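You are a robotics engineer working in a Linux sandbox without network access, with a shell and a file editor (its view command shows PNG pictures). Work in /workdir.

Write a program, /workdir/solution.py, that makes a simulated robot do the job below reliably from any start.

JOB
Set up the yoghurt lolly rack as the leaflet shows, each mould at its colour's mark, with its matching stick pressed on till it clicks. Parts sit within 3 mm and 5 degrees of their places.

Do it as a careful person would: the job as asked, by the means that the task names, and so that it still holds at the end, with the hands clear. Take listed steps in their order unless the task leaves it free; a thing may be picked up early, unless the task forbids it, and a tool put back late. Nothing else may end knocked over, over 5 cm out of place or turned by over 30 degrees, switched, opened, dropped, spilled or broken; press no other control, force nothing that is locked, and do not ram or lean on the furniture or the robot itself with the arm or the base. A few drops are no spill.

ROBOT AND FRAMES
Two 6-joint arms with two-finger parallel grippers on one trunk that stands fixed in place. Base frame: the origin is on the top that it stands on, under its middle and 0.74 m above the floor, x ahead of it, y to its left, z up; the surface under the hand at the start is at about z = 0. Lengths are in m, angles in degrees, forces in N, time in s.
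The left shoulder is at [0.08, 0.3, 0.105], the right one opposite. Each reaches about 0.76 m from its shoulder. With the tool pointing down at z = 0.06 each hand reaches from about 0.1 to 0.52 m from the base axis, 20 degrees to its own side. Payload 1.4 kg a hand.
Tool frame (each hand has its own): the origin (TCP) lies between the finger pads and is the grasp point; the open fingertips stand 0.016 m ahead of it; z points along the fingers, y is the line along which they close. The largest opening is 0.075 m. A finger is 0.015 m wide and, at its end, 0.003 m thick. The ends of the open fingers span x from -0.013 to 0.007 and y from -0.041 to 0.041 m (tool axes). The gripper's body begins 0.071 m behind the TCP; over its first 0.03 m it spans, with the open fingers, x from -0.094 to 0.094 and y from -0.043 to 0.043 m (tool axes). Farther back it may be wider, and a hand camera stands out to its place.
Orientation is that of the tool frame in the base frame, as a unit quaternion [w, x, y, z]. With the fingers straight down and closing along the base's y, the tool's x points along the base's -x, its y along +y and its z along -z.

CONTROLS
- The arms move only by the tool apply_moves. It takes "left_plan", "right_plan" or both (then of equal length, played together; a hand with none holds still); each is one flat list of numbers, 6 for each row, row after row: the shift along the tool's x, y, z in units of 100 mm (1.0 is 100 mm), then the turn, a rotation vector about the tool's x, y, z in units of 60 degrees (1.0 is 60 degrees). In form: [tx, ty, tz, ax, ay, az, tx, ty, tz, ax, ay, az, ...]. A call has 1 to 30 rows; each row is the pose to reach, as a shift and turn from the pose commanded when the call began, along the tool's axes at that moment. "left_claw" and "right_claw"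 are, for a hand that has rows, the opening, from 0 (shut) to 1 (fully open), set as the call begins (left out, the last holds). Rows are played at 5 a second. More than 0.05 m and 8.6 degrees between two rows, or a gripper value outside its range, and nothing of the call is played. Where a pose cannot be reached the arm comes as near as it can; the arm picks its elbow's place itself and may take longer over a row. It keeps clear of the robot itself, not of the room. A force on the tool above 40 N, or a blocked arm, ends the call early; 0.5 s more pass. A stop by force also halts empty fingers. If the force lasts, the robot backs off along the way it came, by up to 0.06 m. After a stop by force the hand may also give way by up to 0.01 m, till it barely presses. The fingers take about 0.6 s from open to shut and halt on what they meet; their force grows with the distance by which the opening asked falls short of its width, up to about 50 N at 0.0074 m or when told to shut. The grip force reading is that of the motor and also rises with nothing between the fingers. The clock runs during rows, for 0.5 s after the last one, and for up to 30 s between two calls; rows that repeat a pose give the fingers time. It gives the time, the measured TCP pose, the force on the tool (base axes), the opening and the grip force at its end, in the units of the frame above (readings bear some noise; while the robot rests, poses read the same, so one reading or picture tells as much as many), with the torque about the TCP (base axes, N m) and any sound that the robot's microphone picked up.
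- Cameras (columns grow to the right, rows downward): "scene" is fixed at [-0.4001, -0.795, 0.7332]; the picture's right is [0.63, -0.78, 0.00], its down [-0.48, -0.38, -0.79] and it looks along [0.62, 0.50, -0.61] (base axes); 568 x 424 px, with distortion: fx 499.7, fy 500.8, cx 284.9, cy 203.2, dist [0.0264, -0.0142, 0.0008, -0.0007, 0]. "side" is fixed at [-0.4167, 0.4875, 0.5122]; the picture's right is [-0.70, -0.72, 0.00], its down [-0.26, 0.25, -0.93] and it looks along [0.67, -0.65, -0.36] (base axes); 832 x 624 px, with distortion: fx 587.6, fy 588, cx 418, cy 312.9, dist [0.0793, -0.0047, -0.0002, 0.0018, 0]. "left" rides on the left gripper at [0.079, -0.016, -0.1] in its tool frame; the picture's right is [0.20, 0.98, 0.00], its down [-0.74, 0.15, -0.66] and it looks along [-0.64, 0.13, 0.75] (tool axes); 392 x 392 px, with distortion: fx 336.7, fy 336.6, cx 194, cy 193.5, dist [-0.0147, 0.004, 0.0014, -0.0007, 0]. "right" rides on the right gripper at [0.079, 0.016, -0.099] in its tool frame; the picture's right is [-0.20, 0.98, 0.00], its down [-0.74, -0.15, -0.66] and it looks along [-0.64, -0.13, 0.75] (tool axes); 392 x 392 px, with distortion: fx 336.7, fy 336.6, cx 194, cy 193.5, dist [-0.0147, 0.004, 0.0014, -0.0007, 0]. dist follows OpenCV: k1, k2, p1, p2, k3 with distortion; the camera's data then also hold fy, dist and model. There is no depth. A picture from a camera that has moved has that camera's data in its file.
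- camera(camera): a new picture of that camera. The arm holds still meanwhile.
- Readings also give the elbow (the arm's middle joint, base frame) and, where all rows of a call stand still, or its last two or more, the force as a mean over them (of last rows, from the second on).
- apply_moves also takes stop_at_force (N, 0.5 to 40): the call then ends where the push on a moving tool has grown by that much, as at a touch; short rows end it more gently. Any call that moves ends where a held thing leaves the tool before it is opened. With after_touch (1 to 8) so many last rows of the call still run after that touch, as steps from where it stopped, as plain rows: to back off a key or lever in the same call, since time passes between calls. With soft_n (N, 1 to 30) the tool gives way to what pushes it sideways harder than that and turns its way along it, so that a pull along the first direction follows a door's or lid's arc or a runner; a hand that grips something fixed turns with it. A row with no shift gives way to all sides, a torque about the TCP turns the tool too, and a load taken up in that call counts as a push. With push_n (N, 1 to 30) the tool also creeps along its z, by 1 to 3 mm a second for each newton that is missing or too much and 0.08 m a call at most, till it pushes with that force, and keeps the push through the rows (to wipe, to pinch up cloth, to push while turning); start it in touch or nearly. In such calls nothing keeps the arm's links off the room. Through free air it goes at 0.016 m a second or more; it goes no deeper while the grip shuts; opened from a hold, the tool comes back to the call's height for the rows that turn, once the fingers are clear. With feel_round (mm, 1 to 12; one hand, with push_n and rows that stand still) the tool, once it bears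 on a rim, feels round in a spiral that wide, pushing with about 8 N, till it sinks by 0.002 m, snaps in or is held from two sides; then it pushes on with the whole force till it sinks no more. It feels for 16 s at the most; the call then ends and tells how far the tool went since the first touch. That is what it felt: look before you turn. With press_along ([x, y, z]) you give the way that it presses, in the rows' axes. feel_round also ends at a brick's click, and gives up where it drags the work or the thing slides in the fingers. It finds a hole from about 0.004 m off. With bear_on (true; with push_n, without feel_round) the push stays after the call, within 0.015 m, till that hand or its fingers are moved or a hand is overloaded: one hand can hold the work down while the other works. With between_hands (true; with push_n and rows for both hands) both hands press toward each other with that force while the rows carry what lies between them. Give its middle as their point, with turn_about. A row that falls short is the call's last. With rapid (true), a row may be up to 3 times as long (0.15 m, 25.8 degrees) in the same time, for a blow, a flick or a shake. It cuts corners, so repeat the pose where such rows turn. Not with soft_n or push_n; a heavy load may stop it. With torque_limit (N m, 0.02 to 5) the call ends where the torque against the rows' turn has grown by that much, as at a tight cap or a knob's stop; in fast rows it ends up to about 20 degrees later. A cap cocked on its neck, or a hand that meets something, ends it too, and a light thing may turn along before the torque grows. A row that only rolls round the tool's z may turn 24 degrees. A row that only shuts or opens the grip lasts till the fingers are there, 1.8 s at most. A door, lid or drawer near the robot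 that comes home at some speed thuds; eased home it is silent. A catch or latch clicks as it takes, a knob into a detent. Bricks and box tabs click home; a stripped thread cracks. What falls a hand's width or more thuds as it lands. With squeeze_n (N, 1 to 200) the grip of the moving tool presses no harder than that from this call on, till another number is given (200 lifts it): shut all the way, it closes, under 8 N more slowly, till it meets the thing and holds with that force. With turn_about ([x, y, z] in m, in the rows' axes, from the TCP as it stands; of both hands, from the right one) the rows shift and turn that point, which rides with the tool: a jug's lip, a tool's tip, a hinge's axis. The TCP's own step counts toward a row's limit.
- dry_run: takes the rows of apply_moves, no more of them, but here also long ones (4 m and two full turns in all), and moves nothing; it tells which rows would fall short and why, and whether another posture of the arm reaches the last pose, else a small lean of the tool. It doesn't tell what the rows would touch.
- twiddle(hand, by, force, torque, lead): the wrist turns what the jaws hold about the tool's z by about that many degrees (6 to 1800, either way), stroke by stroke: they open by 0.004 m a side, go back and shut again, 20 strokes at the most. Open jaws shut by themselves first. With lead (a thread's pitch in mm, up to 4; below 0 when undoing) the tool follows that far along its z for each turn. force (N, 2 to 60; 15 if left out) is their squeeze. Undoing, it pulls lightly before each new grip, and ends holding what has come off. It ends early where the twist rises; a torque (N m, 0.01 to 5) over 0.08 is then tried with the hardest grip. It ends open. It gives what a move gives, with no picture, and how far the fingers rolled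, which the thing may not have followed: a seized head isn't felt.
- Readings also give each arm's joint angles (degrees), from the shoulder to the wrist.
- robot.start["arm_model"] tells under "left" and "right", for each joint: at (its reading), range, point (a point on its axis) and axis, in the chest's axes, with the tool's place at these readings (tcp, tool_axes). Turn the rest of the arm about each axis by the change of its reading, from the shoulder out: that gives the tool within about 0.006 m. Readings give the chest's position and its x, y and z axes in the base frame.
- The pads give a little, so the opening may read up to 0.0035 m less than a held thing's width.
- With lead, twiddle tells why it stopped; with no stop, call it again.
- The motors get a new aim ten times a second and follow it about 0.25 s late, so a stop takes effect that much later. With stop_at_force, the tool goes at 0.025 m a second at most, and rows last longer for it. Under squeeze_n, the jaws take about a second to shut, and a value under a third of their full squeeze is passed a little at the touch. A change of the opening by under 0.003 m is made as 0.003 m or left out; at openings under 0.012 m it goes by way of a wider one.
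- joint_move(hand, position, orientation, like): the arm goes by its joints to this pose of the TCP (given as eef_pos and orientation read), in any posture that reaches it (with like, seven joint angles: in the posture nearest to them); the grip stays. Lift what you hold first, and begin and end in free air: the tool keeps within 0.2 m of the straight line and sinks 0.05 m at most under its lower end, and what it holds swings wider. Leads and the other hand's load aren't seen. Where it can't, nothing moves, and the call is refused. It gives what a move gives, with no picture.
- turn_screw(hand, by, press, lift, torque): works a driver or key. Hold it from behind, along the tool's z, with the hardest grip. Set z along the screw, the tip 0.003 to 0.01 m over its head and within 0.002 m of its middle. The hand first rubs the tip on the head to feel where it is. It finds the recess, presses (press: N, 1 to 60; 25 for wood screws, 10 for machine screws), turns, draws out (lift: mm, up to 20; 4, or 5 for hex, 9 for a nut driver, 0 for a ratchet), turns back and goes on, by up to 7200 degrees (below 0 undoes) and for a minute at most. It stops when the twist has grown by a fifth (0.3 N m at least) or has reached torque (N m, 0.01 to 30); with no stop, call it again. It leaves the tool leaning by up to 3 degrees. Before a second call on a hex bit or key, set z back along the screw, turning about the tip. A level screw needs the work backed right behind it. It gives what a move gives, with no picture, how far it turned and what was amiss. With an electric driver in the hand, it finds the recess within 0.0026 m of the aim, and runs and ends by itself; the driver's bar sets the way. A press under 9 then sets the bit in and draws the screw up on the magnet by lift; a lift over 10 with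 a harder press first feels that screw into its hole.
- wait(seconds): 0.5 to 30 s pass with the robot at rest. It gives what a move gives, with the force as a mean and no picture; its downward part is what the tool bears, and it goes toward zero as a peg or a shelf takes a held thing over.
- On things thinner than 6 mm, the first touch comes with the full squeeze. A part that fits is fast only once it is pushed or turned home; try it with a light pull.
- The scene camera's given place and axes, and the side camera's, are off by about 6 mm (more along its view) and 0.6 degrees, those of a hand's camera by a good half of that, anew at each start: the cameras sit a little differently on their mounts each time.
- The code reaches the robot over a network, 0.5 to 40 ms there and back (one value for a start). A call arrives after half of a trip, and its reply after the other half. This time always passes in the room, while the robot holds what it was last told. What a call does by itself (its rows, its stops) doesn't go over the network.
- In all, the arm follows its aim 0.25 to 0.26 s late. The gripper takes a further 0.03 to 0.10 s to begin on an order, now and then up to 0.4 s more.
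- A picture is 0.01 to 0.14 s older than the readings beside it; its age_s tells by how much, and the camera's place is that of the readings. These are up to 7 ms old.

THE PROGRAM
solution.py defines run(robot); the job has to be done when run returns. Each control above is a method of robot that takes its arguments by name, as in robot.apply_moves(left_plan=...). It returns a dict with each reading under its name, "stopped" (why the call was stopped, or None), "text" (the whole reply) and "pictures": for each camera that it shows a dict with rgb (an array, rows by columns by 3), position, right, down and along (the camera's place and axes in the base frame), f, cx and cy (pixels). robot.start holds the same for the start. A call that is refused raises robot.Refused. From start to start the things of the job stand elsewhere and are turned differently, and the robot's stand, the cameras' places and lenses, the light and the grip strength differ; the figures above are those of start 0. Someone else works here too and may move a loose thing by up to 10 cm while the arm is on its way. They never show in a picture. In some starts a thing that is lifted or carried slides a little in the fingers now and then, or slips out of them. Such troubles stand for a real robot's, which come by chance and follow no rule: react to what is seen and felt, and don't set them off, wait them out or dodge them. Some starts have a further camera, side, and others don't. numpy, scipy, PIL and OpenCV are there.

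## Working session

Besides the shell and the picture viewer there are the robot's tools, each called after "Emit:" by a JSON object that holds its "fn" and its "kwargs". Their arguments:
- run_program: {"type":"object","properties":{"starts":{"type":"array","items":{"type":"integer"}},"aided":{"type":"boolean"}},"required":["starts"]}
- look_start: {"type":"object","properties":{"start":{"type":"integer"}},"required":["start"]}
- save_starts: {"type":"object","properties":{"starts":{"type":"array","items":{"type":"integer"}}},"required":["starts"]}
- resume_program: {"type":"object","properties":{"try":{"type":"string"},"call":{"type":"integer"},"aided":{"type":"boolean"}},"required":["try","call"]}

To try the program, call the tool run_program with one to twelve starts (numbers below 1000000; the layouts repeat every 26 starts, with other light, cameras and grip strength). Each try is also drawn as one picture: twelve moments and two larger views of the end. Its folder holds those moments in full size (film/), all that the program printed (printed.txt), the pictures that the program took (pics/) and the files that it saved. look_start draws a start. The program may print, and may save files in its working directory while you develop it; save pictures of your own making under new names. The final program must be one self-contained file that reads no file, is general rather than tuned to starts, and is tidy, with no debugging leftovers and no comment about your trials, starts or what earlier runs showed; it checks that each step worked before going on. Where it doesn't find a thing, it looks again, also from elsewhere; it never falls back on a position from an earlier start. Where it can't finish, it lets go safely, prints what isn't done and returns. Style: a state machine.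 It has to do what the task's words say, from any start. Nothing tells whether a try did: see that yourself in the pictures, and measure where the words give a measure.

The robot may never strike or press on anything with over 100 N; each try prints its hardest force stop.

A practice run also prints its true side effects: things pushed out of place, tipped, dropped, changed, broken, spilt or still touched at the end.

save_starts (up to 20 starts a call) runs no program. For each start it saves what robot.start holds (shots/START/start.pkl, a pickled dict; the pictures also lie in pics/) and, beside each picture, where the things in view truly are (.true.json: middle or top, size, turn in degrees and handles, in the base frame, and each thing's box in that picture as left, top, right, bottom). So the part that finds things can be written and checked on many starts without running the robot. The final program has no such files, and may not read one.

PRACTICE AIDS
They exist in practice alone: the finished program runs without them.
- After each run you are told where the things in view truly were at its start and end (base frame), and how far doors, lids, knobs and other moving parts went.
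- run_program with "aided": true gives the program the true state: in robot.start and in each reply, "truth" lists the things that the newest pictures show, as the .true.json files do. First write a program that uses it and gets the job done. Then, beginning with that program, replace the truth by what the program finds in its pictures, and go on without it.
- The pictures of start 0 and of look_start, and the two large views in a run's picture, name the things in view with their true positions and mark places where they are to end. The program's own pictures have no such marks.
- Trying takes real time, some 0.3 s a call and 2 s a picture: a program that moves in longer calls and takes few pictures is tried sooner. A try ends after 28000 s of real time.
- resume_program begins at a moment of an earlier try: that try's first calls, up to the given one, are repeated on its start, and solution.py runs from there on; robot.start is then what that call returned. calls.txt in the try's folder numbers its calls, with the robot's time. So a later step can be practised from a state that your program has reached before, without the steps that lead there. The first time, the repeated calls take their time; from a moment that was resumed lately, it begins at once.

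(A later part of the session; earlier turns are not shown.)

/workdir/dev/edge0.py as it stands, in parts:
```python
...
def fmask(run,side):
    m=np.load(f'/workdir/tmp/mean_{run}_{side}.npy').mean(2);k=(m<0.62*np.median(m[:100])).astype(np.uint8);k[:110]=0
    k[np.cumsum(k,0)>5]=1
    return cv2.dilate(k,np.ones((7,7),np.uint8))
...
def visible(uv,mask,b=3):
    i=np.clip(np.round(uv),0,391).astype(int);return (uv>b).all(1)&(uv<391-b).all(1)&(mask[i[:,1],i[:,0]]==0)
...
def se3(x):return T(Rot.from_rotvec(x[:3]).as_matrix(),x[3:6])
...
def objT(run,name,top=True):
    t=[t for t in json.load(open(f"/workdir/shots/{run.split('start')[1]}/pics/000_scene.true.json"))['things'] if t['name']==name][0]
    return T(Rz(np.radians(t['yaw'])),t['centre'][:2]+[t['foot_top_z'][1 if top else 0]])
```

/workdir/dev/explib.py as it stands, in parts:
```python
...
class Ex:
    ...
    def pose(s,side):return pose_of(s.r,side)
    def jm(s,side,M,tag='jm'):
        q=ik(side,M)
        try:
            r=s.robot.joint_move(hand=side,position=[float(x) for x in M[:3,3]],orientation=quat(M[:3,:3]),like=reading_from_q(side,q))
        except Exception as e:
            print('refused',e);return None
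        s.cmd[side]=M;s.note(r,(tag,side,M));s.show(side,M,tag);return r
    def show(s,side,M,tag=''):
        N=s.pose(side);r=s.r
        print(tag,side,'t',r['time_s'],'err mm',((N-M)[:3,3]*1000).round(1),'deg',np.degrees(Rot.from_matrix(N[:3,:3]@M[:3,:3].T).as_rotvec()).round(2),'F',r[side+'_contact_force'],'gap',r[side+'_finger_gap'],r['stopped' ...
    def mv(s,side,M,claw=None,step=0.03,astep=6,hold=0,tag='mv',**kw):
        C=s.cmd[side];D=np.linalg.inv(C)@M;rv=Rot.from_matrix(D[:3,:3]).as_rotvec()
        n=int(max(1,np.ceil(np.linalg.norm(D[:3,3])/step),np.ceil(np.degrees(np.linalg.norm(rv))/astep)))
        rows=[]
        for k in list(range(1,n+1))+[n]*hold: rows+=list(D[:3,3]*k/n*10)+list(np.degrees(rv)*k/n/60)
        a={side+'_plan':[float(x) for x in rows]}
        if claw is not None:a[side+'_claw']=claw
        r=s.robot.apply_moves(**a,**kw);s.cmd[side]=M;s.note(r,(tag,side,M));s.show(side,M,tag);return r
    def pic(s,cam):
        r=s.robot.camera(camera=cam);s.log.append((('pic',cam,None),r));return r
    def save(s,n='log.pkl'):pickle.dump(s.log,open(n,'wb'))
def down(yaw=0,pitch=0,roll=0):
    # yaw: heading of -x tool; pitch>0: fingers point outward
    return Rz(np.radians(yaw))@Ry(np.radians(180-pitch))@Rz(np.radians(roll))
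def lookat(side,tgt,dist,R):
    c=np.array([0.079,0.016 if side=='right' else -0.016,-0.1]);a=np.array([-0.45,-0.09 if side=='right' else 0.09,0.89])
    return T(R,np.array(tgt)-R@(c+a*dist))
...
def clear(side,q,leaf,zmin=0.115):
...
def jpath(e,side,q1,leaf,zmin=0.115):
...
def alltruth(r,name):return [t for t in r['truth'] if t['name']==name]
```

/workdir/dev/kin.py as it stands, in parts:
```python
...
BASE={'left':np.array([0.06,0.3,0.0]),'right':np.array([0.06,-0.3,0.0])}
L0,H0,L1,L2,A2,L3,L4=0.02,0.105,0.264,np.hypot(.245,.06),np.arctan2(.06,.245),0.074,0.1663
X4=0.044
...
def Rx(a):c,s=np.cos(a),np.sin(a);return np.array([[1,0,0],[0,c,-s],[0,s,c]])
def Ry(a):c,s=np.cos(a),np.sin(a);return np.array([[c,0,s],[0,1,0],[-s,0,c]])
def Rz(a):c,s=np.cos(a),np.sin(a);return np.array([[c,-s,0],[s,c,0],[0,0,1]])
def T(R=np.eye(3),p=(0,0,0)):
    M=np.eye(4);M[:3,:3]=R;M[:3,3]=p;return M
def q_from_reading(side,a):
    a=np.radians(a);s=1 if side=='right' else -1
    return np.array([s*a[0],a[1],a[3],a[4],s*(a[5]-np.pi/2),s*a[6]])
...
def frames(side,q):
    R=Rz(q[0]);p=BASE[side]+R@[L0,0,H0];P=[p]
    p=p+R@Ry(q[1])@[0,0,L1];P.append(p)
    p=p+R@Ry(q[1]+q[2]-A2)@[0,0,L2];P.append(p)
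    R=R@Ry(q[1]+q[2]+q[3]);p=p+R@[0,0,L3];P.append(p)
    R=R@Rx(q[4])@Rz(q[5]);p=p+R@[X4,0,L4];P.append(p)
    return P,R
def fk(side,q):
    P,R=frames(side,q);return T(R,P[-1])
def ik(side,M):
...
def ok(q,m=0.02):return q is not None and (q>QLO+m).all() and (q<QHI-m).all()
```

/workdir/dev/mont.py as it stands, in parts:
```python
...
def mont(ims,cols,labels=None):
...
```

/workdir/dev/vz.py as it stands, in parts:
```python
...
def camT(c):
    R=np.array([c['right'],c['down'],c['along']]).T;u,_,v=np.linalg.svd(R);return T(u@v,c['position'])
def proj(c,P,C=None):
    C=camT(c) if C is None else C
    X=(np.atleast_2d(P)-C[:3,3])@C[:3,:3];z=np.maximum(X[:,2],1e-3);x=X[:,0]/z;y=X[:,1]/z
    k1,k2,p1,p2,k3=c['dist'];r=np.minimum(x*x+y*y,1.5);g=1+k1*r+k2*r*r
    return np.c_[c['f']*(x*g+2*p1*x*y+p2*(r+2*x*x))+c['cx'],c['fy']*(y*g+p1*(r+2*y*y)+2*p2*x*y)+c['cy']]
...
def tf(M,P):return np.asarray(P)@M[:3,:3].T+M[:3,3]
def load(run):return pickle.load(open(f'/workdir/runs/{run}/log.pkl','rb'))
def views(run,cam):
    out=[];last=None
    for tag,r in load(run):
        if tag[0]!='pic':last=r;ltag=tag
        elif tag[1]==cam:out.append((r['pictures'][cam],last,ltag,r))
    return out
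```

```bash
cd /workdir; cat > dev/c4.py <<'E'
exec(open('/workdir/dev/edge0.py').read())
out=pickle.load(open('/workdir/tmp/pnp2.pkl','rb'))
def lg(D):return np.r_[Rot.from_matrix(D[:3,:3]).as_rotvec(),D[:3,3]]
U=np.array([57.3]*3+[1000]*3)
def axes(side,q):
    P,R=frames(side,q);y=Rz(q[0])[:,1];R4=Rz(q[0])@Ry(q[1]+q[2]+q[3])
    return [BASE[side],P[0],P[1],P[2],P[3],P[3]],[np.array([0,0,1.]),y,y,y,R4[:,0],R[:,2]],P,R
def grav(side,q):
    O,A,P,R=axes(side,q)
    ms=[(1.47,(P[0]+P[1])/2,1),(.98,(P[1]+P[2])/2,2),(.47,(P[2]*.2+P[3]*.8),3),(.4,P[3]+R[:,2]*.005,4),(.65,P[3]+R@[0.003,0,.07],5)]
    return np.array([sum(m*np.cross(p-O[j],[0,0,-9.81])@A[j] for m,p,k in ms if k>=j) for j in range(6)])
def fk2(side,q,g):
    M=T(p=BASE[side])@se3(g[0])@T(Rz(q[0]),[0,0,0])@T(p=[L0,0,H0])@se3(g[1])@T(Ry(q[1]))@T(p=[0,0,L1])@se3(g[2])@T(Ry(q[2]-A2))@T(p=[0,0,L2])@se3(g[3])@T(Ry(q[3]+A2))@T(p=[0,0,L3])@se3(g[4])@T(Rx(q[4]))@se3(g[5])@T(Rz(q[5]))@T(p=[X4,0,L4])
    return M
D={}
for run in ['006_start21','006_start15','006_start4']:
  for side in('left','right'):
    O=[o for o in out if o[:2]==(run,side)];V=[]
    qs=[q_from_reading(side,o[3][side+'_joint angles']) for o in O]
    Cm=[lg(np.linalg.inv(fk(side,q))@camT(o[2])) for q,o in zip(qs,O)];Cm=se3(np.mean(Cm,0))
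    for i,(o,q) in enumerate(zip(O,qs)):
        f=o[5]
        if not f or f['frac']<.85:continue
        q=ik(side,camT(o[2])@np.linalg.inv(Cm))
        cov=np.linalg.inv(f['J'].T@f['J'])*.35**2
        Rm=f['C'][:3,:3]
        cov=cov+np.diag((np.array([.03]*3+[.15]*3)/U)**2)
        V.append(dict(q=q,dir=np.sign(q-(qs[i-1] if i else np.radians([0,-25,95,70,0,0]))),tau=grav(side,q),C=f['C'],W=np.linalg.cholesky(np.linalg.inv(cov)).T,trk=q-ik(side,o[4][2])))
    D[run,side]=(V,Cm)
SIG=dict(off=(6,.05),mount=(6,np.array([.03]*3+[.006]*3)),plate=(3,np.array([.005,.0004,.0004])),gain=(6,.03),comp=(6,np.array([.01,.01,.01,.03,.03,.1])),back=(6,.01),sg=(6,.01),geo=(36,np.tile([.01]*3+[.003]*3,6)),h1=(12,.02),h2=(12,.01),tilt=(2,.02))
def fit(run,side,names,show=False):
    V,Cm=D[run,side];W=objT(run,'slotted plate');sig=np.concatenate([np.broadcast_to(SIG[n][1],SIG[n][0]) for n in names])
    def un(x):
        p={n:np.zeros(SIG[n][0]) for n in SIG};i=0
        for n in names:p[n]=x[i:i+SIG[n][0]];i+=SIG[n][0]
        return p
    def errs(x):
        p=un(x*sig);Wp=W@T(Rz(p['plate'][0]),[*p['plate'][1:],0]);E=[];mo=Cm@se3(p['mount'])
        for v in V:
            q=v['q'];q=q+p['off']+p['gain']*(q-[0,0,1.5,1,0,0])+p['comp']*v['tau']+p['back']*v['dir']+p['sg']*np.tanh(v['tau']/.05)+p['h1'][:6]*np.sin(q)+p['h1'][6:]*np.cos(q)+p['h2'][:6]*np.sin(2*q)+p['h2'][6:]*np.cos(2*q)
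            M=fk2(side,q,p['geo'].reshape(6,6)) if 'geo' in names else fk(side,q)
            if 'tilt' in names:M=T(p=BASE[side])@se3(np.r_[p['tilt'],0,0,0,0])@T(p=-BASE[side])@M
            E.append(lg(np.linalg.inv(Wp@v['C'])@M@mo))
        return np.array(E)
    def res(x):return np.r_[np.einsum('nij,nj->ni',np.array([v['W'] for v in V]),errs(x)).ravel(),x]
    s=least_squares(res,np.zeros(len(sig)),loss='soft_l1',f_scale=2,max_nfev=8);E=errs(s.x)
    tip=np.array([e[3:]+np.cross(e[:3],[0,-.05,.2]) for e in E])
    print(run[4:],side[0],'chi %.2f'%np.sqrt(np.mean(s.fun[:-len(sig)]**2)),'rot',(np.median(np.abs(E),0)*1.48*U).round(2)[:3],'pt',(np.median(np.abs(tip),0)*1480).round(2),flush=True)
    if show:
        for n,v in un(s.x*sig).items():
            if n in show:print('     ',n,(v*(U if n=='mount' else 57.3 if n!='gain' else 100)).round(2))
    return un(s.x*sig),E,V
if __name__=='__main__':
  for extra in [[],['gain'],['comp'],['back'],['sg'],['h1'],['tilt']]:
    print(extra)
    for k in list(D)[:6:1][1::2]:fit(*k,['off','mount','plate']+extra)
E
time python3 dev/c4.py
```

```text
[]
start21 r chi 5.18 rot [0.19 0.23 0.24] pt [2.27 1.15 1.1 ]
start15 r chi 6.42 rot [0.78 0.9  0.7 ] pt [1.89 2.41 1.26]
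start4 r chi 2.21 rot [0.17 0.17 0.17] pt [0.65 0.66 0.54]
['gain']
start21 r chi 4.80 rot [0.19 0.19 0.27] pt [1.35 1.05 1.12]
start15 r chi 4.59 rot [0.39 0.45 0.26] pt [1.12 1.34 0.96]
start4 r chi 2.16 rot [0.22 0.23 0.14] pt [0.78 0.71 0.42]
['comp']
start21 r chi 3.76 rot [0.15 0.25 0.17] pt [1.4  1.01 0.73]
start15 r chi 4.87 rot [0.42 0.36 0.39] pt [1.34 1.8  0.96]
start4 r chi 4.75 rot [0.17 0.26 0.23] pt [1.28 1.45 1.59]
['back']
start21 r chi 4.90 rot [0.18 0.21 0.17] pt [1.82 1.14 0.96]
start15 r chi 5.17 rot [0.29 0.49 0.37] pt [1.39 2.05 1.16]
start4 r chi 2.00 rot [0.16 0.13 0.15] pt [0.61 0.64 0.61]
['sg']
start21 r chi 4.94 rot [0.16 0.25 0.19] pt [1.66 1.15 1.04]
start15 r chi 5.86 rot [0.51 0.58 0.52] pt [1.68 2.35 1.18]
start4 r chi 2.40 rot [0.14 0.18 0.14] pt [0.7  0.52 0.56]
['h1']
start21 r chi 5.32 rot [0.24 0.2  0.26] pt [2.04 1.14 1.15]
start15 r chi 5.80 rot [0.57 0.86 0.51] pt [1.6  1.8  1.37]
start4 r chi 2.14 rot [0.19 0.14 0.17] pt [0.77 0.55 0.49]
['tilt']
start21 r chi 5.06 rot [0.26 0.28 0.22] pt [2.26 1.15 1.29]
start15 r chi 6.57 rot [0.83 0.98 0.75] pt [2.09 2.56 1.25]
start4 r chi 2.16 rot [0.14 0.13 0.2 ] pt [0.64 0.55 0.48]
real	0m13.275s
user	0m12.397s
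sys	0m0.197s
```

```bash
cd /workdir; python3 - <<'E'
s=open('dev/c4.py').read()
s=s.replace("s=least_squares(res,np.zeros(len(sig)),loss='soft_l1',f_scale=2,max_nfev=8);E=errs(s.x)","""x=np.zeros(len(sig))
    for it in range(3):
        r=res(x);J=np.array([(res(x+e*1e-4)-r)/1e-4 for e in np.eye(len(x))]).T;d=np.zeros(len(x))
        for k in range(6):
            rr=r+J@d;w=1/np.sqrt(1+(rr/3)**2) if it else np.ones(len(r));w[-len(x):]=1;d=np.linalg.lstsq(J*w[:,None],-r*w,rcond=None)[0]
        x=x+d
    class s:pass
    s.x=x;s.fun=res(x);E=errs(s.x)""")
s=s.replace("[[],['gain'],['comp'],['back'],['sg'],['h1'],['tilt']]","[[],['gain'],['comp'],['back'],['sg'],['h1'],['h2'],['tilt'],['geo']]")
open('dev/c4.py','w').write(s)
E
time python3 dev/c4.py
```

```text
[]
start21 r chi 2.41 rot [0.26 0.21 0.13] pt [0.72 0.83 0.6 ]
start15 r chi 2.54 rot [0.2  0.2  0.21] pt [0.66 0.96 0.53]
start4 r chi 2.23 rot [0.19 0.16 0.17] pt [0.64 0.66 0.47]
['gain']
start21 r chi 2.20 rot [0.29 0.25 0.16] pt [0.58 0.77 0.41]
start15 r chi 2.49 rot [0.23 0.21 0.16] pt [0.64 0.79 0.53]
start4 r chi 2.00 rot [0.19 0.15 0.15] pt [0.53 0.67 0.51]
['comp']
start21 r chi 2.20 rot [0.23 0.23 0.14] pt [0.52 0.66 0.42]
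start15 r chi 2.35 rot [0.19 0.16 0.15] pt [0.55 0.88 0.52]
start4 r chi 2.07 rot [0.15 0.12 0.15] pt [0.47 0.62 0.53]
['back']
start21 r chi 2.22 rot [0.26 0.24 0.16] pt [0.73 0.55 0.42]
start15 r chi 2.13 rot [0.2  0.18 0.19] pt [0.55 0.69 0.5 ]
start4 r chi 1.99 rot [0.17 0.13 0.16] pt [0.67 0.57 0.58]
['sg']
start21 r chi 2.31 rot [0.29 0.24 0.16] pt [0.71 0.76 0.55]
start15 r chi 2.42 rot [0.2  0.18 0.16] pt [0.65 0.98 0.56]
start4 r chi 2.11 rot [0.16 0.14 0.13] pt [0.55 0.57 0.54]
['h1']
start21 r chi 2.03 rot [0.27 0.22 0.18] pt [0.44 0.62 0.38]
start15 r chi 2.54 rot [0.22 0.2  0.18] pt [0.64 0.88 0.49]
start4 r chi 1.91 rot [0.18 0.16 0.14] pt [0.53 0.66 0.41]
['h2']
start21 r chi 2.03 rot [0.27 0.16 0.15] pt [0.43 0.62 0.29]
start15 r chi 2.58 rot [0.23 0.21 0.18] pt [0.63 0.88 0.5 ]
start4 r chi 1.95 rot [0.18 0.16 0.15] pt [0.56 0.72 0.4 ]
['tilt']
start21 r chi 1.88 rot [0.15 0.17 0.11] pt [0.39 0.47 0.48]
start15 r chi 2.44 rot [0.17 0.22 0.18] pt [0.61 0.83 0.56]
start4 r chi 2.17 rot [0.16 0.13 0.2 ] pt [0.6  0.52 0.5 ]
['geo']
start21 r chi 1.53 rot [0.14 0.18 0.09] pt [0.35 0.49 0.45]
start15 r chi 1.88 rot [0.16 0.18 0.16] pt [0.55 0.46 0.3 ]
start4 r chi 2.08 rot [0.14 0.15 0.19] pt [0.39 0.72 0.5 ]
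real	0m11.649s
user	0m10.871s
sys	0m0.187s
```

```bash
cd /workdir; cat > dev/c5.py <<'E'
__name__='x';exec(open('/workdir/dev/c4.py').read())
for k in D:fit(*k,['off','mount','plate','comp','back','tilt'],show=['off','mount','comp','back','tilt'])
for extra in [['gain'],['sg'],['h1'],['geo']]:
    print(extra)
    for k in list(D)[1::2]:fit(*k,['off','mount','plate','comp','back','tilt']+extra,show=extra if extra[0] in('gain','sg') else False)
print(np.array([v['tau'] for v in D[k][0]]).mean(0),np.array([v['tau'] for v in D[k][0]]).std(0))
E
time python3 dev/c5.py
```

```text
start21 l chi 1.86 rot [0.17 0.18 0.12] pt [0.43 0.53 0.48]
      off [ 0.88  0.87 -2.69  1.76 -0.21  1.31]
      mount [-0.21 -0.12  0.97 -1.72 -2.81 -1.13]
      comp [-0.   -0.01  0.39  0.1  -0.07 -2.67]
      back [-0.11 -0.02 -0.01  0.01 -0.03 -0.01]
      tilt [ 0.46 -0.05]
start21 r chi 1.61 rot [0.19 0.15 0.11] pt [0.43 0.4  0.39]
      off [-0.21  0.69 -0.57  0.77  0.93  0.5 ]
      mount [-0.02 -0.21  0.2  -0.4  -2.32  7.51]
      comp [-0.    0.    0.1   0.17  0.28  0.84]
      back [-0.02  0.02  0.03 -0.02 -0.07 -0.04]
      tilt [-0.07 -0.62]
start15 l chi 1.71 rot [0.13 0.12 0.08] pt [0.49 0.47 0.61]
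      off [ 1.22  1.07 -1.62  1.11  1.54 -3.59]
      mount [ 0.05  0.38 -0.56 -3.5   0.18 -0.09]
      comp [ 0.    0.05  0.29  0.08  1.42 -2.27]
      back [-0.05 -0.02 -0.01 -0.01  0.01 -0.04]
      tilt [-0.21 -0.99]
start15 r chi 2.02 rot [0.23 0.19 0.15] pt [0.48 0.61 0.5 ]
      off [-0.66  1.19 -1.62  3.8   1.81  0.77]
      mount [-0.46  0.17 -0.09  2.14 -0.17 -8.78]
      comp [-0.   -0.03  0.06  0.48  0.7   5.18]
      back [-0.11 -0.    0.   -0.   -0.04 -0.02]
      tilt [-0.07  0.09]
start4 l chi 1.71 rot [0.14 0.15 0.1 ] pt [0.51 0.38 0.41]
      off [-1.67 -0.16  0.31 -3.   -2.68 -0.38]
      mount [ 0.04  0.02 -0.26  0.55 -2.9   0.61]
      comp [-0.    0.08  0.09  0.1   1.39  0.57]
      back [-0.11 -0.02 -0.01 -0.01 -0.01 -0.04]
      tilt [-0.43 -0.91]
start4 r chi 1.81 rot [0.18 0.1  0.16] pt [0.52 0.58 0.46]
      off [ 0.62  0.45 -1.54 -0.7   1.15  0.65]
      mount [-0.34 -0.63 -0.63  1.3   0.38 -7.82]
      comp [-0.    0.04  0.2   0.05  1.14  1.49]
      back [-0.05 -0.01  0.01 -0.01 -0.01 -0.06]
      tilt [ 0.13 -0.25]
['gain']
start21 r chi 1.50 rot [0.18 0.13 0.1 ] pt [0.33 0.41 0.4 ]
      gain [ 0.21 -0.99  0.27 -0.07  2.44 -0.03]
start15 r chi 1.91 rot [0.23 0.17 0.14] pt [0.52 0.67 0.51]
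      gain [ 0.17  4.34  0.27  0.17  1.84 -0.02]
start4 r chi 1.56 rot [0.15 0.19 0.13] pt [0.45 0.46 0.46]
      gain [ 0.63  0.88 -0.02 -0.6  -1.64 -0.02]
['sg']
start21 r chi 1.55 rot [0.18 0.15 0.12] pt [0.35 0.45 0.36]
      sg [ 0.    0.02 -0.01  0.03  0.1   0.06]
start15 r chi 2.06 rot [0.23 0.19 0.14] pt [0.49 0.64 0.52]
      sg [-0.    0.05 -0.06 -0.04 -0.03  0.28]
start4 r chi 1.74 rot [0.18 0.1  0.16] pt [0.5  0.49 0.49]
      sg [-0.    0.02 -0.05  0.33  0.11  0.06]
['h1']
start21 r chi 1.42 rot [0.19 0.16 0.09] pt [0.32 0.44 0.32]
start15 r chi 1.97 rot [0.23 0.19 0.14] pt [0.56 0.65 0.49]
start4 r chi 1.46 rot [0.14 0.16 0.13] pt [0.45 0.47 0.38]
['geo']
start21 r chi 1.36 rot [0.16 0.16 0.07] pt [0.33 0.39 0.41]
start15 r chi 1.26 rot [0.13 0.12 0.1 ] pt [0.38 0.29 0.3 ]
start4 r chi 1.59 rot [0.13 0.14 0.13] pt [0.35 0.47 0.4 ]
[ 0.      6.5013  5.3597  0.4671  0.063  -0.0027] [0.     2.3913 0.2724 0.231  0.1137 0.0061]
real	0m13.195s
user	0m12.946s
sys	0m0.164s
```

```bash
cd /workdir; rm -f tmp/*.png; cat > dev/c6.py <<'E'
__name__='x';exec(open('/workdir/dev/c4.py').read())
CAL=[]
for (run,side) in D:
    p,E,V=fit(run,side,['off','mount','plate','comp','back','tilt','geo']);Cm=D[run,side][1]
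    O=[o for o in out if o[:2]==(run,side)];qs=[ik(side,camT(o[2])@np.linalg.inv(Cm)) for o in O]
    for i,(o,q) in enumerate(zip(O,qs)):
        d=np.sign(q-(qs[i-1] if i else np.radians([0,-25,95,70,0,0])))
        M=T(p=BASE[side])@se3(np.r_[p['tilt'],0,0,0,0])@T(p=-BASE[side])@fk2(side,q+p['off']+p['comp']*grav(side,q)+p['back']*d,p['geo'].reshape(6,6))
        CAL.append((run,side,o[2],M@Cm@se3(p['mount']),Cm@se3(p['mount'])))
pickle.dump(CAL,open('/workdir/tmp/cal.pkl','wb'))
E
python3 dev/c6.py; cat >> dev/edge0.py <<'E'
def rectify(c,C,F,xr,yr,k=4000,gain=1.6,mask=None):
    xs=np.arange(xr[0],xr[1],1/k);ys=np.arange(yr[1],yr[0],-1/k);X,Y=np.meshgrid(xs,ys)
    uv=proj(c,tf(F,np.c_[X.ravel(),Y.ravel(),np.zeros(X.size)]),C).astype(np.float32).reshape(*X.shape,2)
    im=cv2.remap(np.ascontiguousarray(c['rgb'][...,::-1]),uv[...,0],uv[...,1],cv2.INTER_CUBIC)
    if mask is not None:return im,cv2.remap(1-mask,uv[...,0],uv[...,1],cv2.INTER_NEAREST)
    return grid(np.clip(im*gain,0,255).astype(np.uint8),xr,yr,k)
def grid(im,xr,yr,k):
    for x in np.arange(np.ceil(xr[0]*100),xr[1]*100):
        u=int((x/100-xr[0])*k);cv2.line(im,(u,0),(u,12),(0,255,0));cv2.putText(im,str(int(x)),(u-6,24),0,.35,(0,255,0))
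    for y in np.arange(np.ceil(yr[0]*100),yr[1]*100):
        v=int((yr[1]-y/100)*k);cv2.line(im,(0,v),(12,v),(0,255,0));cv2.putText(im,str(int(y)),(14,v+4),0,.35,(0,255,0))
    return im
E
python3 - <<'E'
exec(open('/workdir/dev/edge0.py').read())
CAL=pickle.load(open('tmp/cal.pkl','rb'));run='006_start4';B=objT(run,'rack base',False);outs=[]
def avg(F,xr,yr,k,sel=lambda C:True):
    S=0;N=0
    for r,side,c,C,_ in CAL:
        if r==run and sel(np.linalg.inv(B)@C):
            im,m=rectify(c,C,F,xr,yr,k,mask=fmask(run,side));S=S+im*m[...,None].astype(float);N=N+m.astype(float)
    return grid(np.clip(S/np.maximum(N,1)[...,None]*1.8,0,255).astype(np.uint8),xr,yr,k)
for z in(.003,.009):outs.append(avg(B@T(p=[0,0,z]),(-.2,.2),(-.05,.05),4000))
row=[]
for s in (1,-1):
  L=[]
  for r,side,c,C,_ in CAL:
    if r==run:
        uv=proj(c,tf(B,[[s*.174,0,.066],[s*.174,0,.0]]),C);e=(np.linalg.inv(B)@C)[:3,3]-[s*.174,0,.04]
        if visible(uv,fmask(run,side),10).all():L.append((np.linalg.norm(e)**2/np.hypot(*e[:2]),c,C,e))
  L.sort(key=lambda a:a[0])
  for _,c,C,e in L[:2]:
    F=B@T(p=[s*.174,0,0])@T(Rz(np.arctan2(e[1],e[0])+np.pi/2)@Rx(np.pi/2));row.append(rectify(c,C,F,(-.025,.025),(-.01,.08),8000)[:720,:400]);print(e)
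cv2.imwrite('tmp/a.png',np.vstack(outs+[np.hstack(row)]))
E
```

```text
start21 l chi 1.54 rot [0.11 0.16 0.1 ] pt [0.36 0.39 0.3 ]
start21 r chi 1.36 rot [0.16 0.16 0.07] pt [0.33 0.39 0.41]
start15 l chi 1.62 rot [0.12 0.1  0.07] pt [0.44 0.27 0.56]
start15 r chi 1.26 rot [0.13 0.12 0.1 ] pt [0.38 0.29 0.3 ]
start4 l chi 1.28 rot [0.11 0.14 0.08] pt [0.48 0.35 0.34]
start4 r chi 1.59 rot [0.13 0.14 0.13] pt [0.35 0.47 0.4 ]
[ 0.0134 -0.1388  0.1883]
[ 0.0587 -0.1946  0.2007]
[ 0.2867 -0.1167  0.1979]
[ 0.1031 -0.1738  0.2222]
```

View /workdir/tmp/a.png

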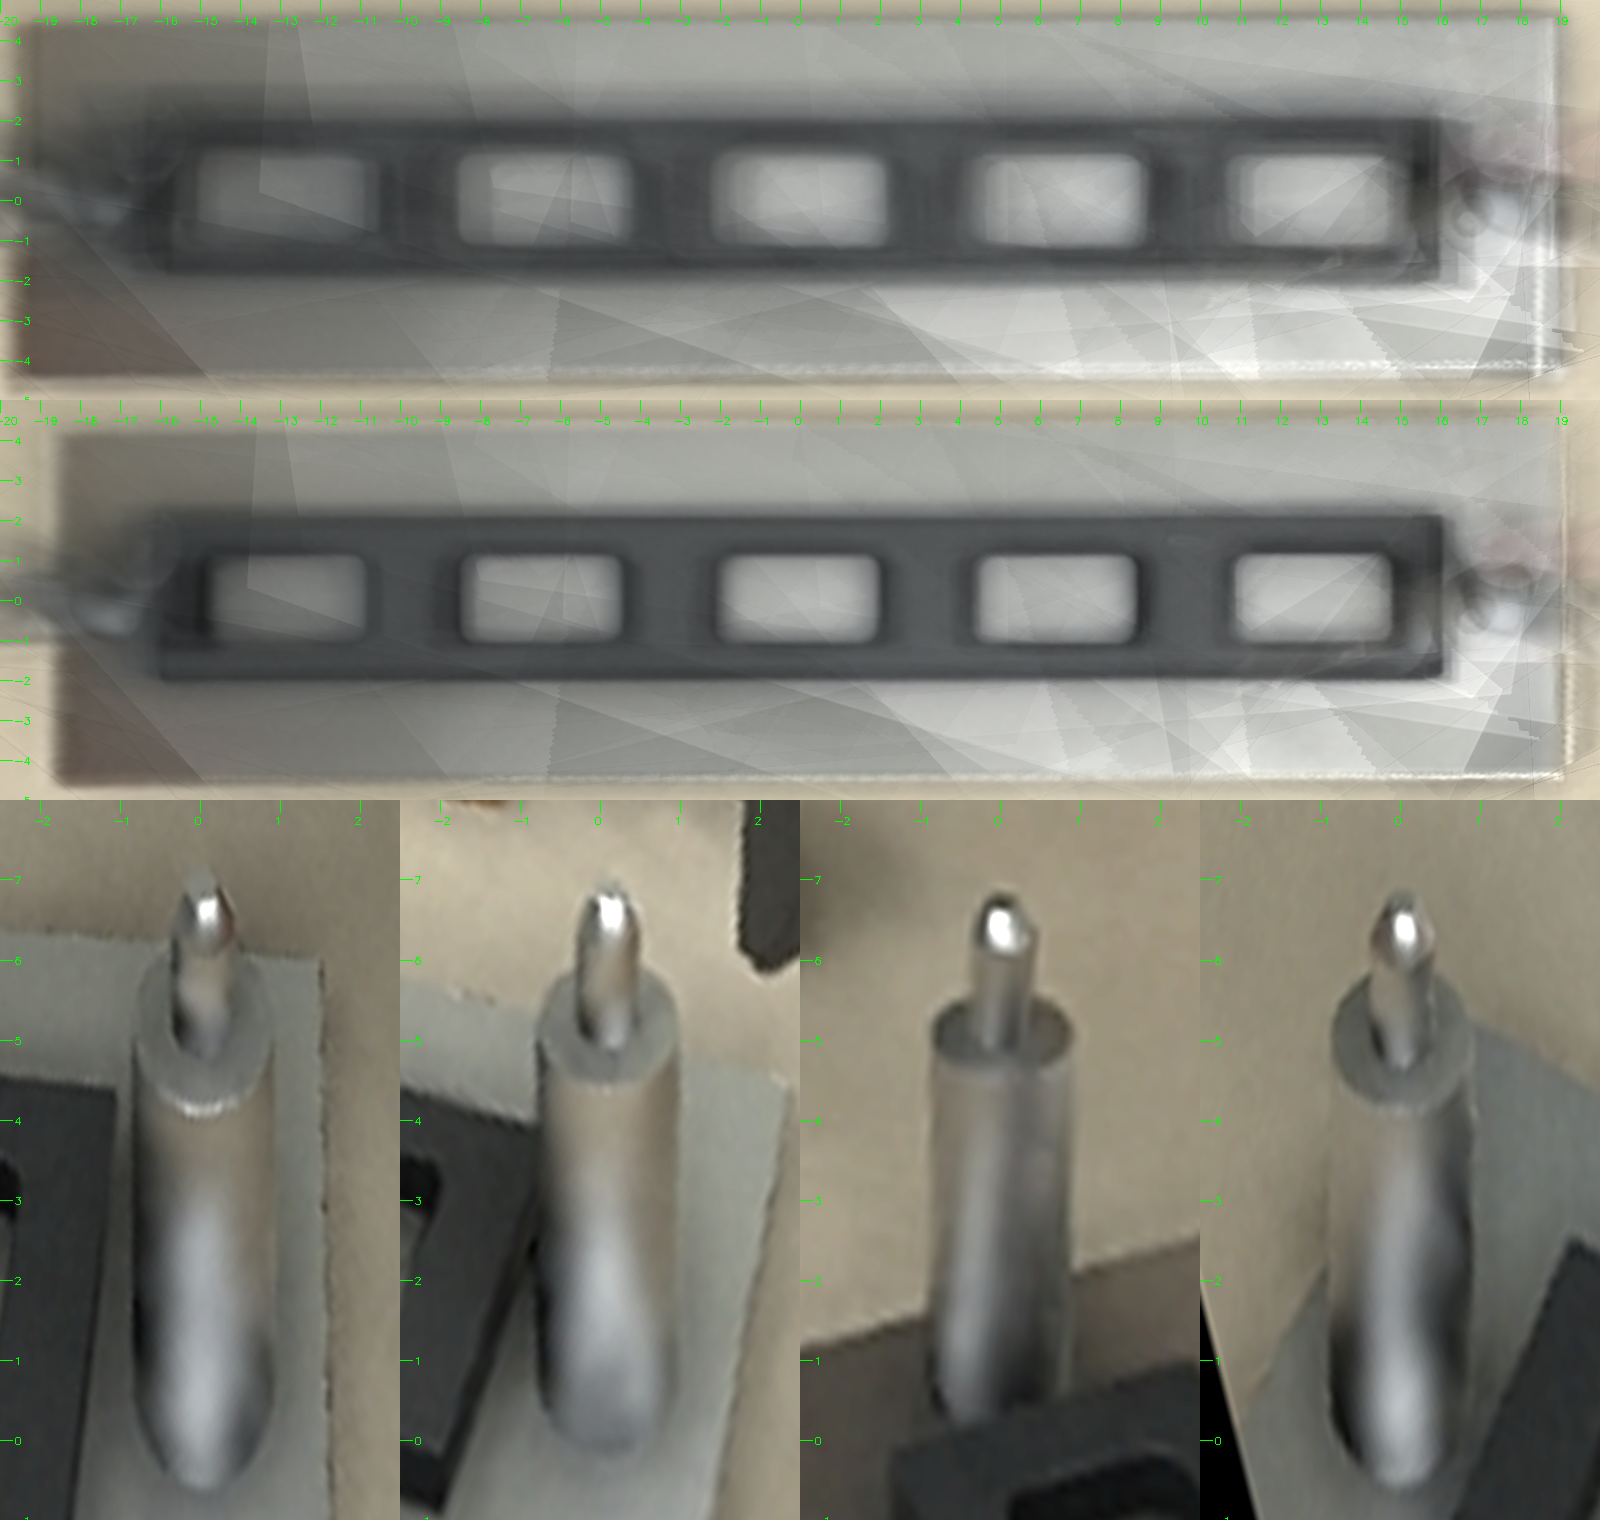

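```bash
cd /workdir
cat > dev/e3.py <<'E'
def run(robot):
    e=Ex(robot);rng=np.random.default_rng(1)
    leaf=alltruth(robot.start,'leaflet')[0]
    park={s:fk(s,np.radians([70*g,-25,95,70,0,0])) for s,g in(('left',1),('right',-1))}
    for s,name in (('right','lolly stick'),('left','lolly mould')):
        e.jm(s,fk(s,np.radians([0,-25,95,70,0,0])));n=0
        ths=alltruth(robot.start,name)
        for t in ths:
          n=0
          for it in range(6000):
            tgt=np.array(t['centre']);b=tgt-BASE[s]
            R=Rz(np.arctan2(b[1],b[0])+rng.uniform(-.6,.6))@Ry(np.radians(180-rng.uniform(-25,45)))@Rx(rng.normal()*.35)@Rz(rng.uniform(-2,2))
            M=lookat(s,tgt,rng.uniform(.2,.26),R);q=ik(s,M)
            if not ok(q,0.04) or not clear(s,q,leaf,0.112):continue
            if jpath(e,s,q,leaf,0.112) is None:continue
            e.pic(s);n+=1
            if n>=5:break
        e.jm(s,fk(s,np.radians([0,-25,95,70,0,0])))
        M=T(down(0,30),[.33,BASE[s][1],.2]);e.jm(s,M)
        for g in(.75,.5,.25,0,1):
            e.mv(s,M,claw=g,hold=3,tag='gap');e.pic(s)
        if s=='right':
          for ax in range(3):
            out=[]
            for k in list(range(1,7))+list(range(5,-5,-1)):
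                N=M.copy();N[ax,3]+=k*.001;C=e.cmd[s];D=np.linalg.inv(C)@N
                r=robot.apply_moves(**{s+'_plan':[float(x) for x in D[:3,3]*10]+[0,0,0]});e.cmd[s]=N;e.r=r
                out.append((k,round((e.pose(s)[ax,3]-M[ax,3])*1000,1).item(),r[s+'_contact_force'][ax]))
            print(ax,out);e.mv(s,M)
    e.save()
E
cat dev/kin.py dev/explib.py dev/e3.py > solution.py; sed -i 's/s.show(side,M,tag);return r/return r/' solution.py
```

```text
(no output)
```

Emit:
{"fn": "run_program", "kwargs": {"starts": [4,21], "aided": true}}

```text
start 4: the program ran to its end; ended at 154 s after 149 calls; force stops 0; side effects: none; picture: runs/007_start4/film.png
truly, at the start (base frame, m): rack base middle [0.276, 0.083, 0.033], turned -93.0 degrees; slotted plate middle [0.401, 0.051, 0.018], turned -92.0 degrees; lolly mould middle [0.21, 0.415, 0.043], turned -73.0 degrees; lolly mould middle [0.417, 0.426, 0.043], turned -81.0 degrees; lolly mould middle [0.134, 0.177, 0.043], turned 171.0 degrees; lolly mould middle [0.277, 0.369, 0.043], turned -12.0 degrees; lolly mould middle [0.421, 0.282, 0.043], turned 81.0 degrees; lolly stick middle [0.29, -0.225, 0.055], turned -90.0 degrees; lolly stick middle [0.147, -0.243, 0.014], turned -33.0 degrees; lolly stick middle [0.343, -0.354, 0.053], turned -50.0 degrees; lolly stick middle [0.24, -0.452, 0.018], turned -34.0 degrees; lolly stick middle [0.554, -0.184, 0.018], turned -35.0 degrees; stick block middle [0.29, -0.27, 0.028], turned -90.0 degrees; leaflet middle [0.571, 0.126, 0.133], turned -92.0 degrees; plate rest middle [0.401, 0.051, 0.007], turned -92.0 degrees
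truly, at the end (base frame, m): rack base middle [0.276, 0.083, 0.033], turned -93.0 degrees; slotted plate middle [0.401, 0.051, 0.018], turned -92.0 degrees; lolly mould middle [0.21, 0.415, 0.043], turned -73.0 degrees; lolly mould middle [0.417, 0.426, 0.043], turned -81.0 degrees; lolly mould middle [0.134, 0.177, 0.043], turned 171.0 degrees; lolly mould middle [0.277, 0.369, 0.043], turned -12.0 degrees; lolly mould middle [0.421, 0.282, 0.043], turned 81.0 degrees; lolly stick middle [0.29, -0.225, 0.055], turned -90.0 degrees; lolly stick middle [0.147, -0.243, 0.014], turned -33.0 degrees; lolly stick middle [0.343, -0.354, 0.053], turned -50.0 degrees; lolly stick middle [0.24, -0.452, 0.018], turned -34.0 degrees; lolly stick middle [0.554, -0.184, 0.018], turned -35.0 degrees; stick block middle [0.29, -0.27, 0.028], turned -90.0 degrees; leaflet middle [0.571, 0.126, 0.133], turned -92.0 degrees; plate rest middle [0.401, 0.051, 0.007], turned -92.0 degrees
0 [(1, 0.9, 0.1), (2, 1.3, 0.2), (3, 2.1, -1.2), (4, 2.9, -0.2), (5, 4.1, -1.1), (6, 5.2, -0.3), (5, 4.7, 0.6), (4, 4.5, 0.4), (3, 3.1, -0.1), (2, 2.7, 1.2), (1, 2.2, 0.8), (0, 1.0, 1.1), (-1, 0.0, 1.1), (-2, -1.6, -0.1), (-3, -2.1, 0.7), (-4, -4.1, 1.0)]
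1 [(1, 0.6, 0.4), (2, 2.1, 0.1), (3, 2.9, 0.1), (4, 3.5, 0.9), (5, 4.2, -0.7), (6, 6.3, 0.2), (5, 5.7, -0.5), (4, 4.4, 0.2), (3, 3.2, 0.3), (2, 2.2, -0.4), (1, 1.6, 0.3), (0, 0.0, -0.1), (-1, -1.0, 0.5), (-2, -1.8, 0.8), (-3, -2.7, 0.3), (-4, -3.8, 1.1)]
2 [(1, 0.2, -0.9), (2, 1.7, -1.1), (3, 2.5, -0.3), (4, 3.4, -0.7), (5, 4.8, -1.9), (6, 6.1, -1.3), (5, 5.2, 0.7), (4, 4.1, 0.4), (3, 2.6, -0.3), (2, 1.1, 0.9), (1, 1.0, 0.5), (0, -0.7, -0.1), (-1, -0.9, 1.0), (-2, -2.2, 0.7), (-3, -3.7, 0.2), (-4, -4.5, 1.0)]

start 21: the program ran to its end; ended at 106 s after 117 calls; force stops 0; side effects: none; picture: runs/007_start21/film.png
truly, at the start (base frame, m): rack base middle [0.204, -0.043, 0.033], turned 80.0 degrees; slotted plate middle [0.355, -0.005, 0.018], turned -88.0 degrees; lolly mould middle [0.168, 0.336, 0.043], turned -70.0 degrees; lolly mould middle [0.33, 0.372, 0.043], turned 168.0 degrees; lolly mould middle [0.08, 0.143, 0.043], turned 140.0 degrees; lolly mould middle [0.155, 0.244, 0.043], turned 69.0 degrees; lolly mould middle [0.236, 0.344, 0.043], turned -98.0 degrees; lolly stick middle [0.24, -0.325, 0.055], turned -90.0 degrees; lolly stick middle [0.14, -0.342, 0.054], turned -97.0 degrees; lolly stick middle [0.318, -0.503, 0.018], turned -79.0 degrees; lolly stick middle [0.122, -0.519, 0.018], turned -93.0 degrees; lolly stick middle [0.476, -0.288, 0.018], turned 95.0 degrees; stick block middle [0.24, -0.37, 0.028], turned -90.0 degrees; leaflet middle [0.521, 0.041, 0.133], turned -93.0 degrees; plate rest middle [0.355, -0.005, 0.007], turned -88.0 degrees
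truly, at the end (base frame, m): rack base middle [0.204, -0.043, 0.033], turned 80.0 degrees; slotted plate middle [0.355, -0.005, 0.018], turned -88.0 degrees; lolly mould middle [0.168, 0.336, 0.043], turned -70.0 degrees; lolly mould middle [0.33, 0.372, 0.043], turned 168.0 degrees; lolly mould middle [0.08, 0.143, 0.043], turned 140.0 degrees; lolly mould middle [0.155, 0.244, 0.043], turned 69.0 degrees; lolly mould middle [0.236, 0.344, 0.043], turned -98.0 degrees; lolly stick middle [0.24, -0.325, 0.055], turned -90.0 degrees; lolly stick middle [0.14, -0.342, 0.054], turned -97.0 degrees; lolly stick middle [0.318, -0.503, 0.018], turned -79.0 degrees; lolly stick middle [0.122, -0.519, 0.018], turned -93.0 degrees; lolly stick middle [0.476, -0.288, 0.018], turned 95.0 degrees; stick block middle [0.24, -0.37, 0.028], turned -90.0 degrees; leaflet middle [0.521, 0.041, 0.133], turned -93.0 degrees; plate rest middle [0.355, -0.005, 0.007], turned -88.0 degrees
0 [(1, 0.8, 0.0), (2, 0.8, -0.1), (3, 2.0, -0.6), (4, 3.4, -1.3), (5, 4.2, -0.3), (6, 5.3, -1.2), (5, 5.2, 0.8), (4, 4.3, 0.3), (3, 2.8, 1.6), (2, 2.0, 1.4), (1, 1.2, -0.2), (0, 0.5, 1.4), (-1, -0.2, 0.6), (-2, -1.8, -0.6), (-3, -2.2, 0.3), (-4, -3.1, 0.5)]
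1 [(1, 1.2, -0.2), (2, 2.1, 0.1), (3, 3.2, -0.6), (4, 4.0, -1.5), (5, 5.3, -0.1), (6, 6.4, -0.1), (5, 5.5, -0.6), (4, 4.5, -0.6), (3, 3.5, 0.7), (2, 1.8, 0.7), (1, 1.5, 0.5), (0, -0.3, -0.1), (-1, -0.8, 1.0), (-2, -2.5, -0.1), (-3, -3.5, 0.9), (-4, -4.1, 0.1)]
2 [(1, 0.2, -1.5), (2, 1.8, -1.0), (3, 3.1, -1.1), (4, 3.7, -1.4), (5, 4.6, -1.0), (6, 6.0, -1.1), (5, 5.0, 0.5), (4, 4.1, 1.2), (3, 2.6, 1.3), (2, 1.4, 0.9), (1, 1.4, 0.9), (0, 0.2, 1.6), (-1, -1.0, 0.7), (-2, -2.2, 1.0), (-3, -3.2, -0.1), (-4, -4.3, 0.7)]
```

```bash
cd /workdir; rm -f tmp/*.png; cat > dev/c7.py <<'E'
__name__='x';exec(open('/workdir/dev/c4.py').read())
CAL=[]
for (run,side) in D:
    if run=='006_start15':continue
    p,E,V=fit(run,side,['off','mount','plate','comp','back','tilt','geo']);Cm=D[run,side][1]
    O=views(run.replace('006','007'),side);qs=[ik(side,camT(o[0])@np.linalg.inv(Cm)) for o in O]
    for i,(o,q) in enumerate(zip(O,qs)):
        d=np.sign(q-(qs[i-1] if i else np.radians([0,-25,95,70,0,0])))
        M=T(p=BASE[side])@se3(np.r_[p['tilt'],0,0,0,0])@T(p=-BASE[side])@fk2(side,q+p['off']+p['comp']*grav(side,q)+p['back']*d,p['geo'].reshape(6,6))
        CAL.append((run,side,o[0],M@Cm@se3(p['mount']),Cm@se3(p['mount']),o[2][0],o[1][side+'_finger_gap']))
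pickle.dump(CAL,open('/workdir/tmp/cal7.pkl','wb'))
E
python3 dev/c7.py >/dev/null; cat >> dev/edge0.py <<'E'
def things(s,name):
    th={}
    for c in ['scene','side','left','right']:
        for t in json.load(open(f'/workdir/shots/{s}/pics/000_{c}.true.json'))['things']:
            if t['name']==name:th[tuple(t['centre'])]=t
    return list(th.values())
E
python3 - <<'E'
exec(open('/workdir/dev/edge0.py').read())
CAL=pickle.load(open('tmp/cal7.pkl','rb'));L=[]
for s in(4,21):
  run=f'006_start{s}'
  for t in things(s,'lolly stick'):
    V=[]
    for r,side,c,C,_,tag,gap in CAL:
        if r==run and side=='right' and tag=='jp':
            uv=proj(c,t['centre'],C)
            if visible(uv,fmask(run,side),50).all():V.append((np.linalg.norm(C[:3,3]-t['centre']),c,uv[0]))
    V.sort(key=lambda a:a[0])
    for d,c,uv in V[:2 if t['tilt']>45 else 1]:
        h=int(22/d);im=cv2.getRectSubPix(np.ascontiguousarray(c['rgb'][...,::-1]),(2*h,2*h),tuple(uv));L.append((cv2.resize(im,(320,320),interpolation=cv2.INTER_CUBIC),(s,t['yaw'],t['tilt'])))
cv2.imwrite('tmp/a.png',mont([a[0] for a in L[:15]],5,[a[1] for a in L[:15]]))
E
```

```text
(no output)
```

View /workdir/tmp/a.png

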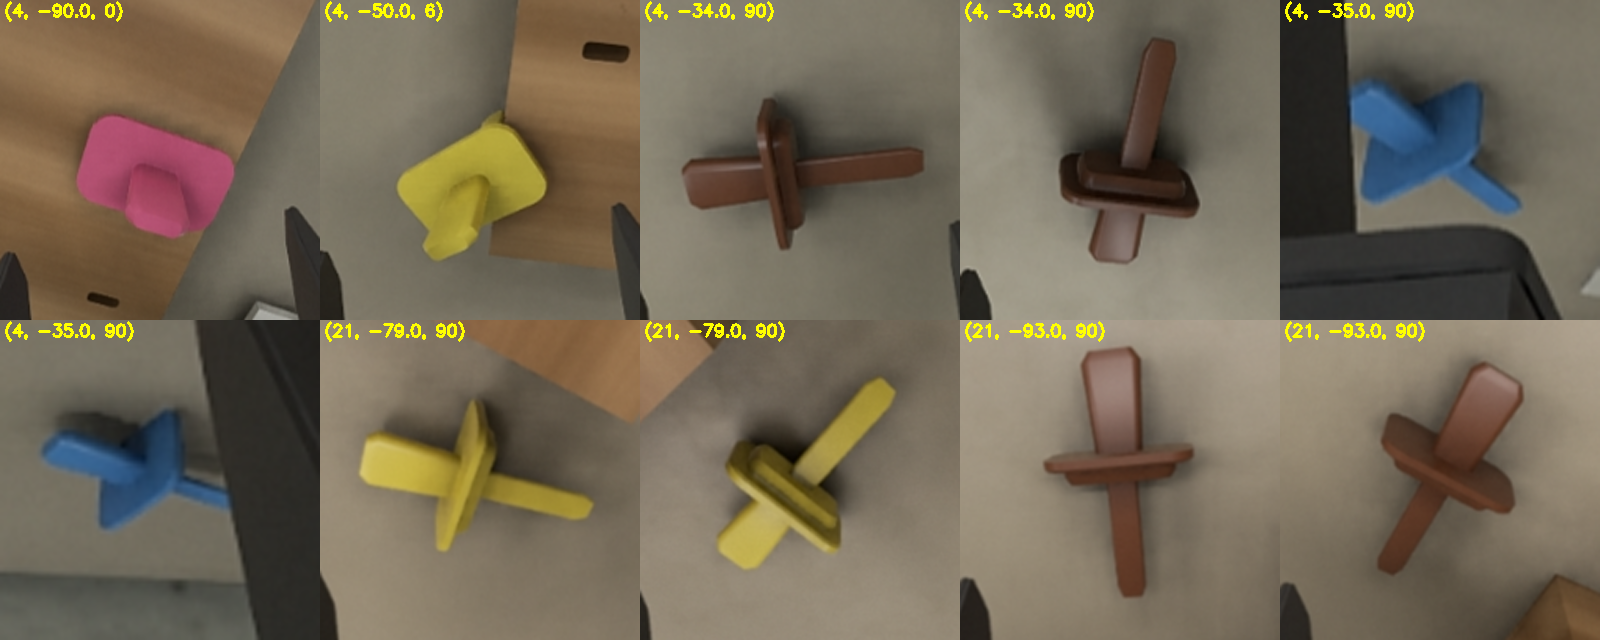

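```bash
cd /workdir; rm -f tmp/*.png; python3 - <<'E'
exec(open('/workdir/dev/edge0.py').read())
img=np.full((900,1400,3),255,np.uint8)
def px(c):return np.c_[(c[:,0]+1.4)*200,(3.2-c[:,1])*200].astype(int)
def feat(p):L=np.log(p.astype(float)+6);return np.c_[L[:,0]-L[:,1],L[:,1]-L[:,2]]
tab=[]
for s in range(32):
    d=pickle.load(open(f'shots/{s}/start.pkl','rb'))
    for cam in('scene','side'):
        im=cv2.GaussianBlur(d['pictures'][cam]['rgb'],(0,0),.7)
        f=feat(im.reshape(-1,3));v=im.reshape(-1,3).mean(1);w=np.median(f[(v>60)],0);tab.append(np.r_[w,np.median(v)])
        for t in json.load(open(f'shots/{s}/pics/000_{cam}.true.json'))['things']:
            if t['name'] not in('lolly mould','lolly stick','stick block'):continue
            b=[max(0,x) for x in t['box']];p=im[b[1]:b[3],b[0]:b[2]].reshape(-1,3)
            if not len(p):continue
            p=p[np.random.randint(len(p),size=120)];f=feat(p)
            for o,ff in((0,f),(700,f-w)):
                for (u,v),col in zip(px(ff),p):cv2.circle(img,(int(u)+o,int(v)),1,[int(min(255,x*1.2)) for x in col[::-1]],-1)
for o in(0,700):
  for x in np.arange(-1,2.1,.5):u=int((x+1.4)*200)+o;cv2.line(img,(u,0),(u,900),(200,200,200));cv2.putText(img,str(x),(u,12),0,.4,(0,0,0))
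for y in np.arange(-1,3.1,.5):v=int((3.2-y)*200);cv2.line(img,(0,v),(1400,v),(200,200,200));cv2.putText(img,str(y),(0,v),0,.4,(0,0,0))
cv2.imwrite('tmp/a.png',img);print(np.percentile(tab,[0,10,50,90,100],axis=0))
E
```

```text
Traceback (most recent call last):
  File "<stdin>", line 13, in <module>
KeyError: 'box'
```

View /workdir/tmp/a.png

```text
The path /workdir/tmp/a.png does not exist. Please provide a valid path.
```

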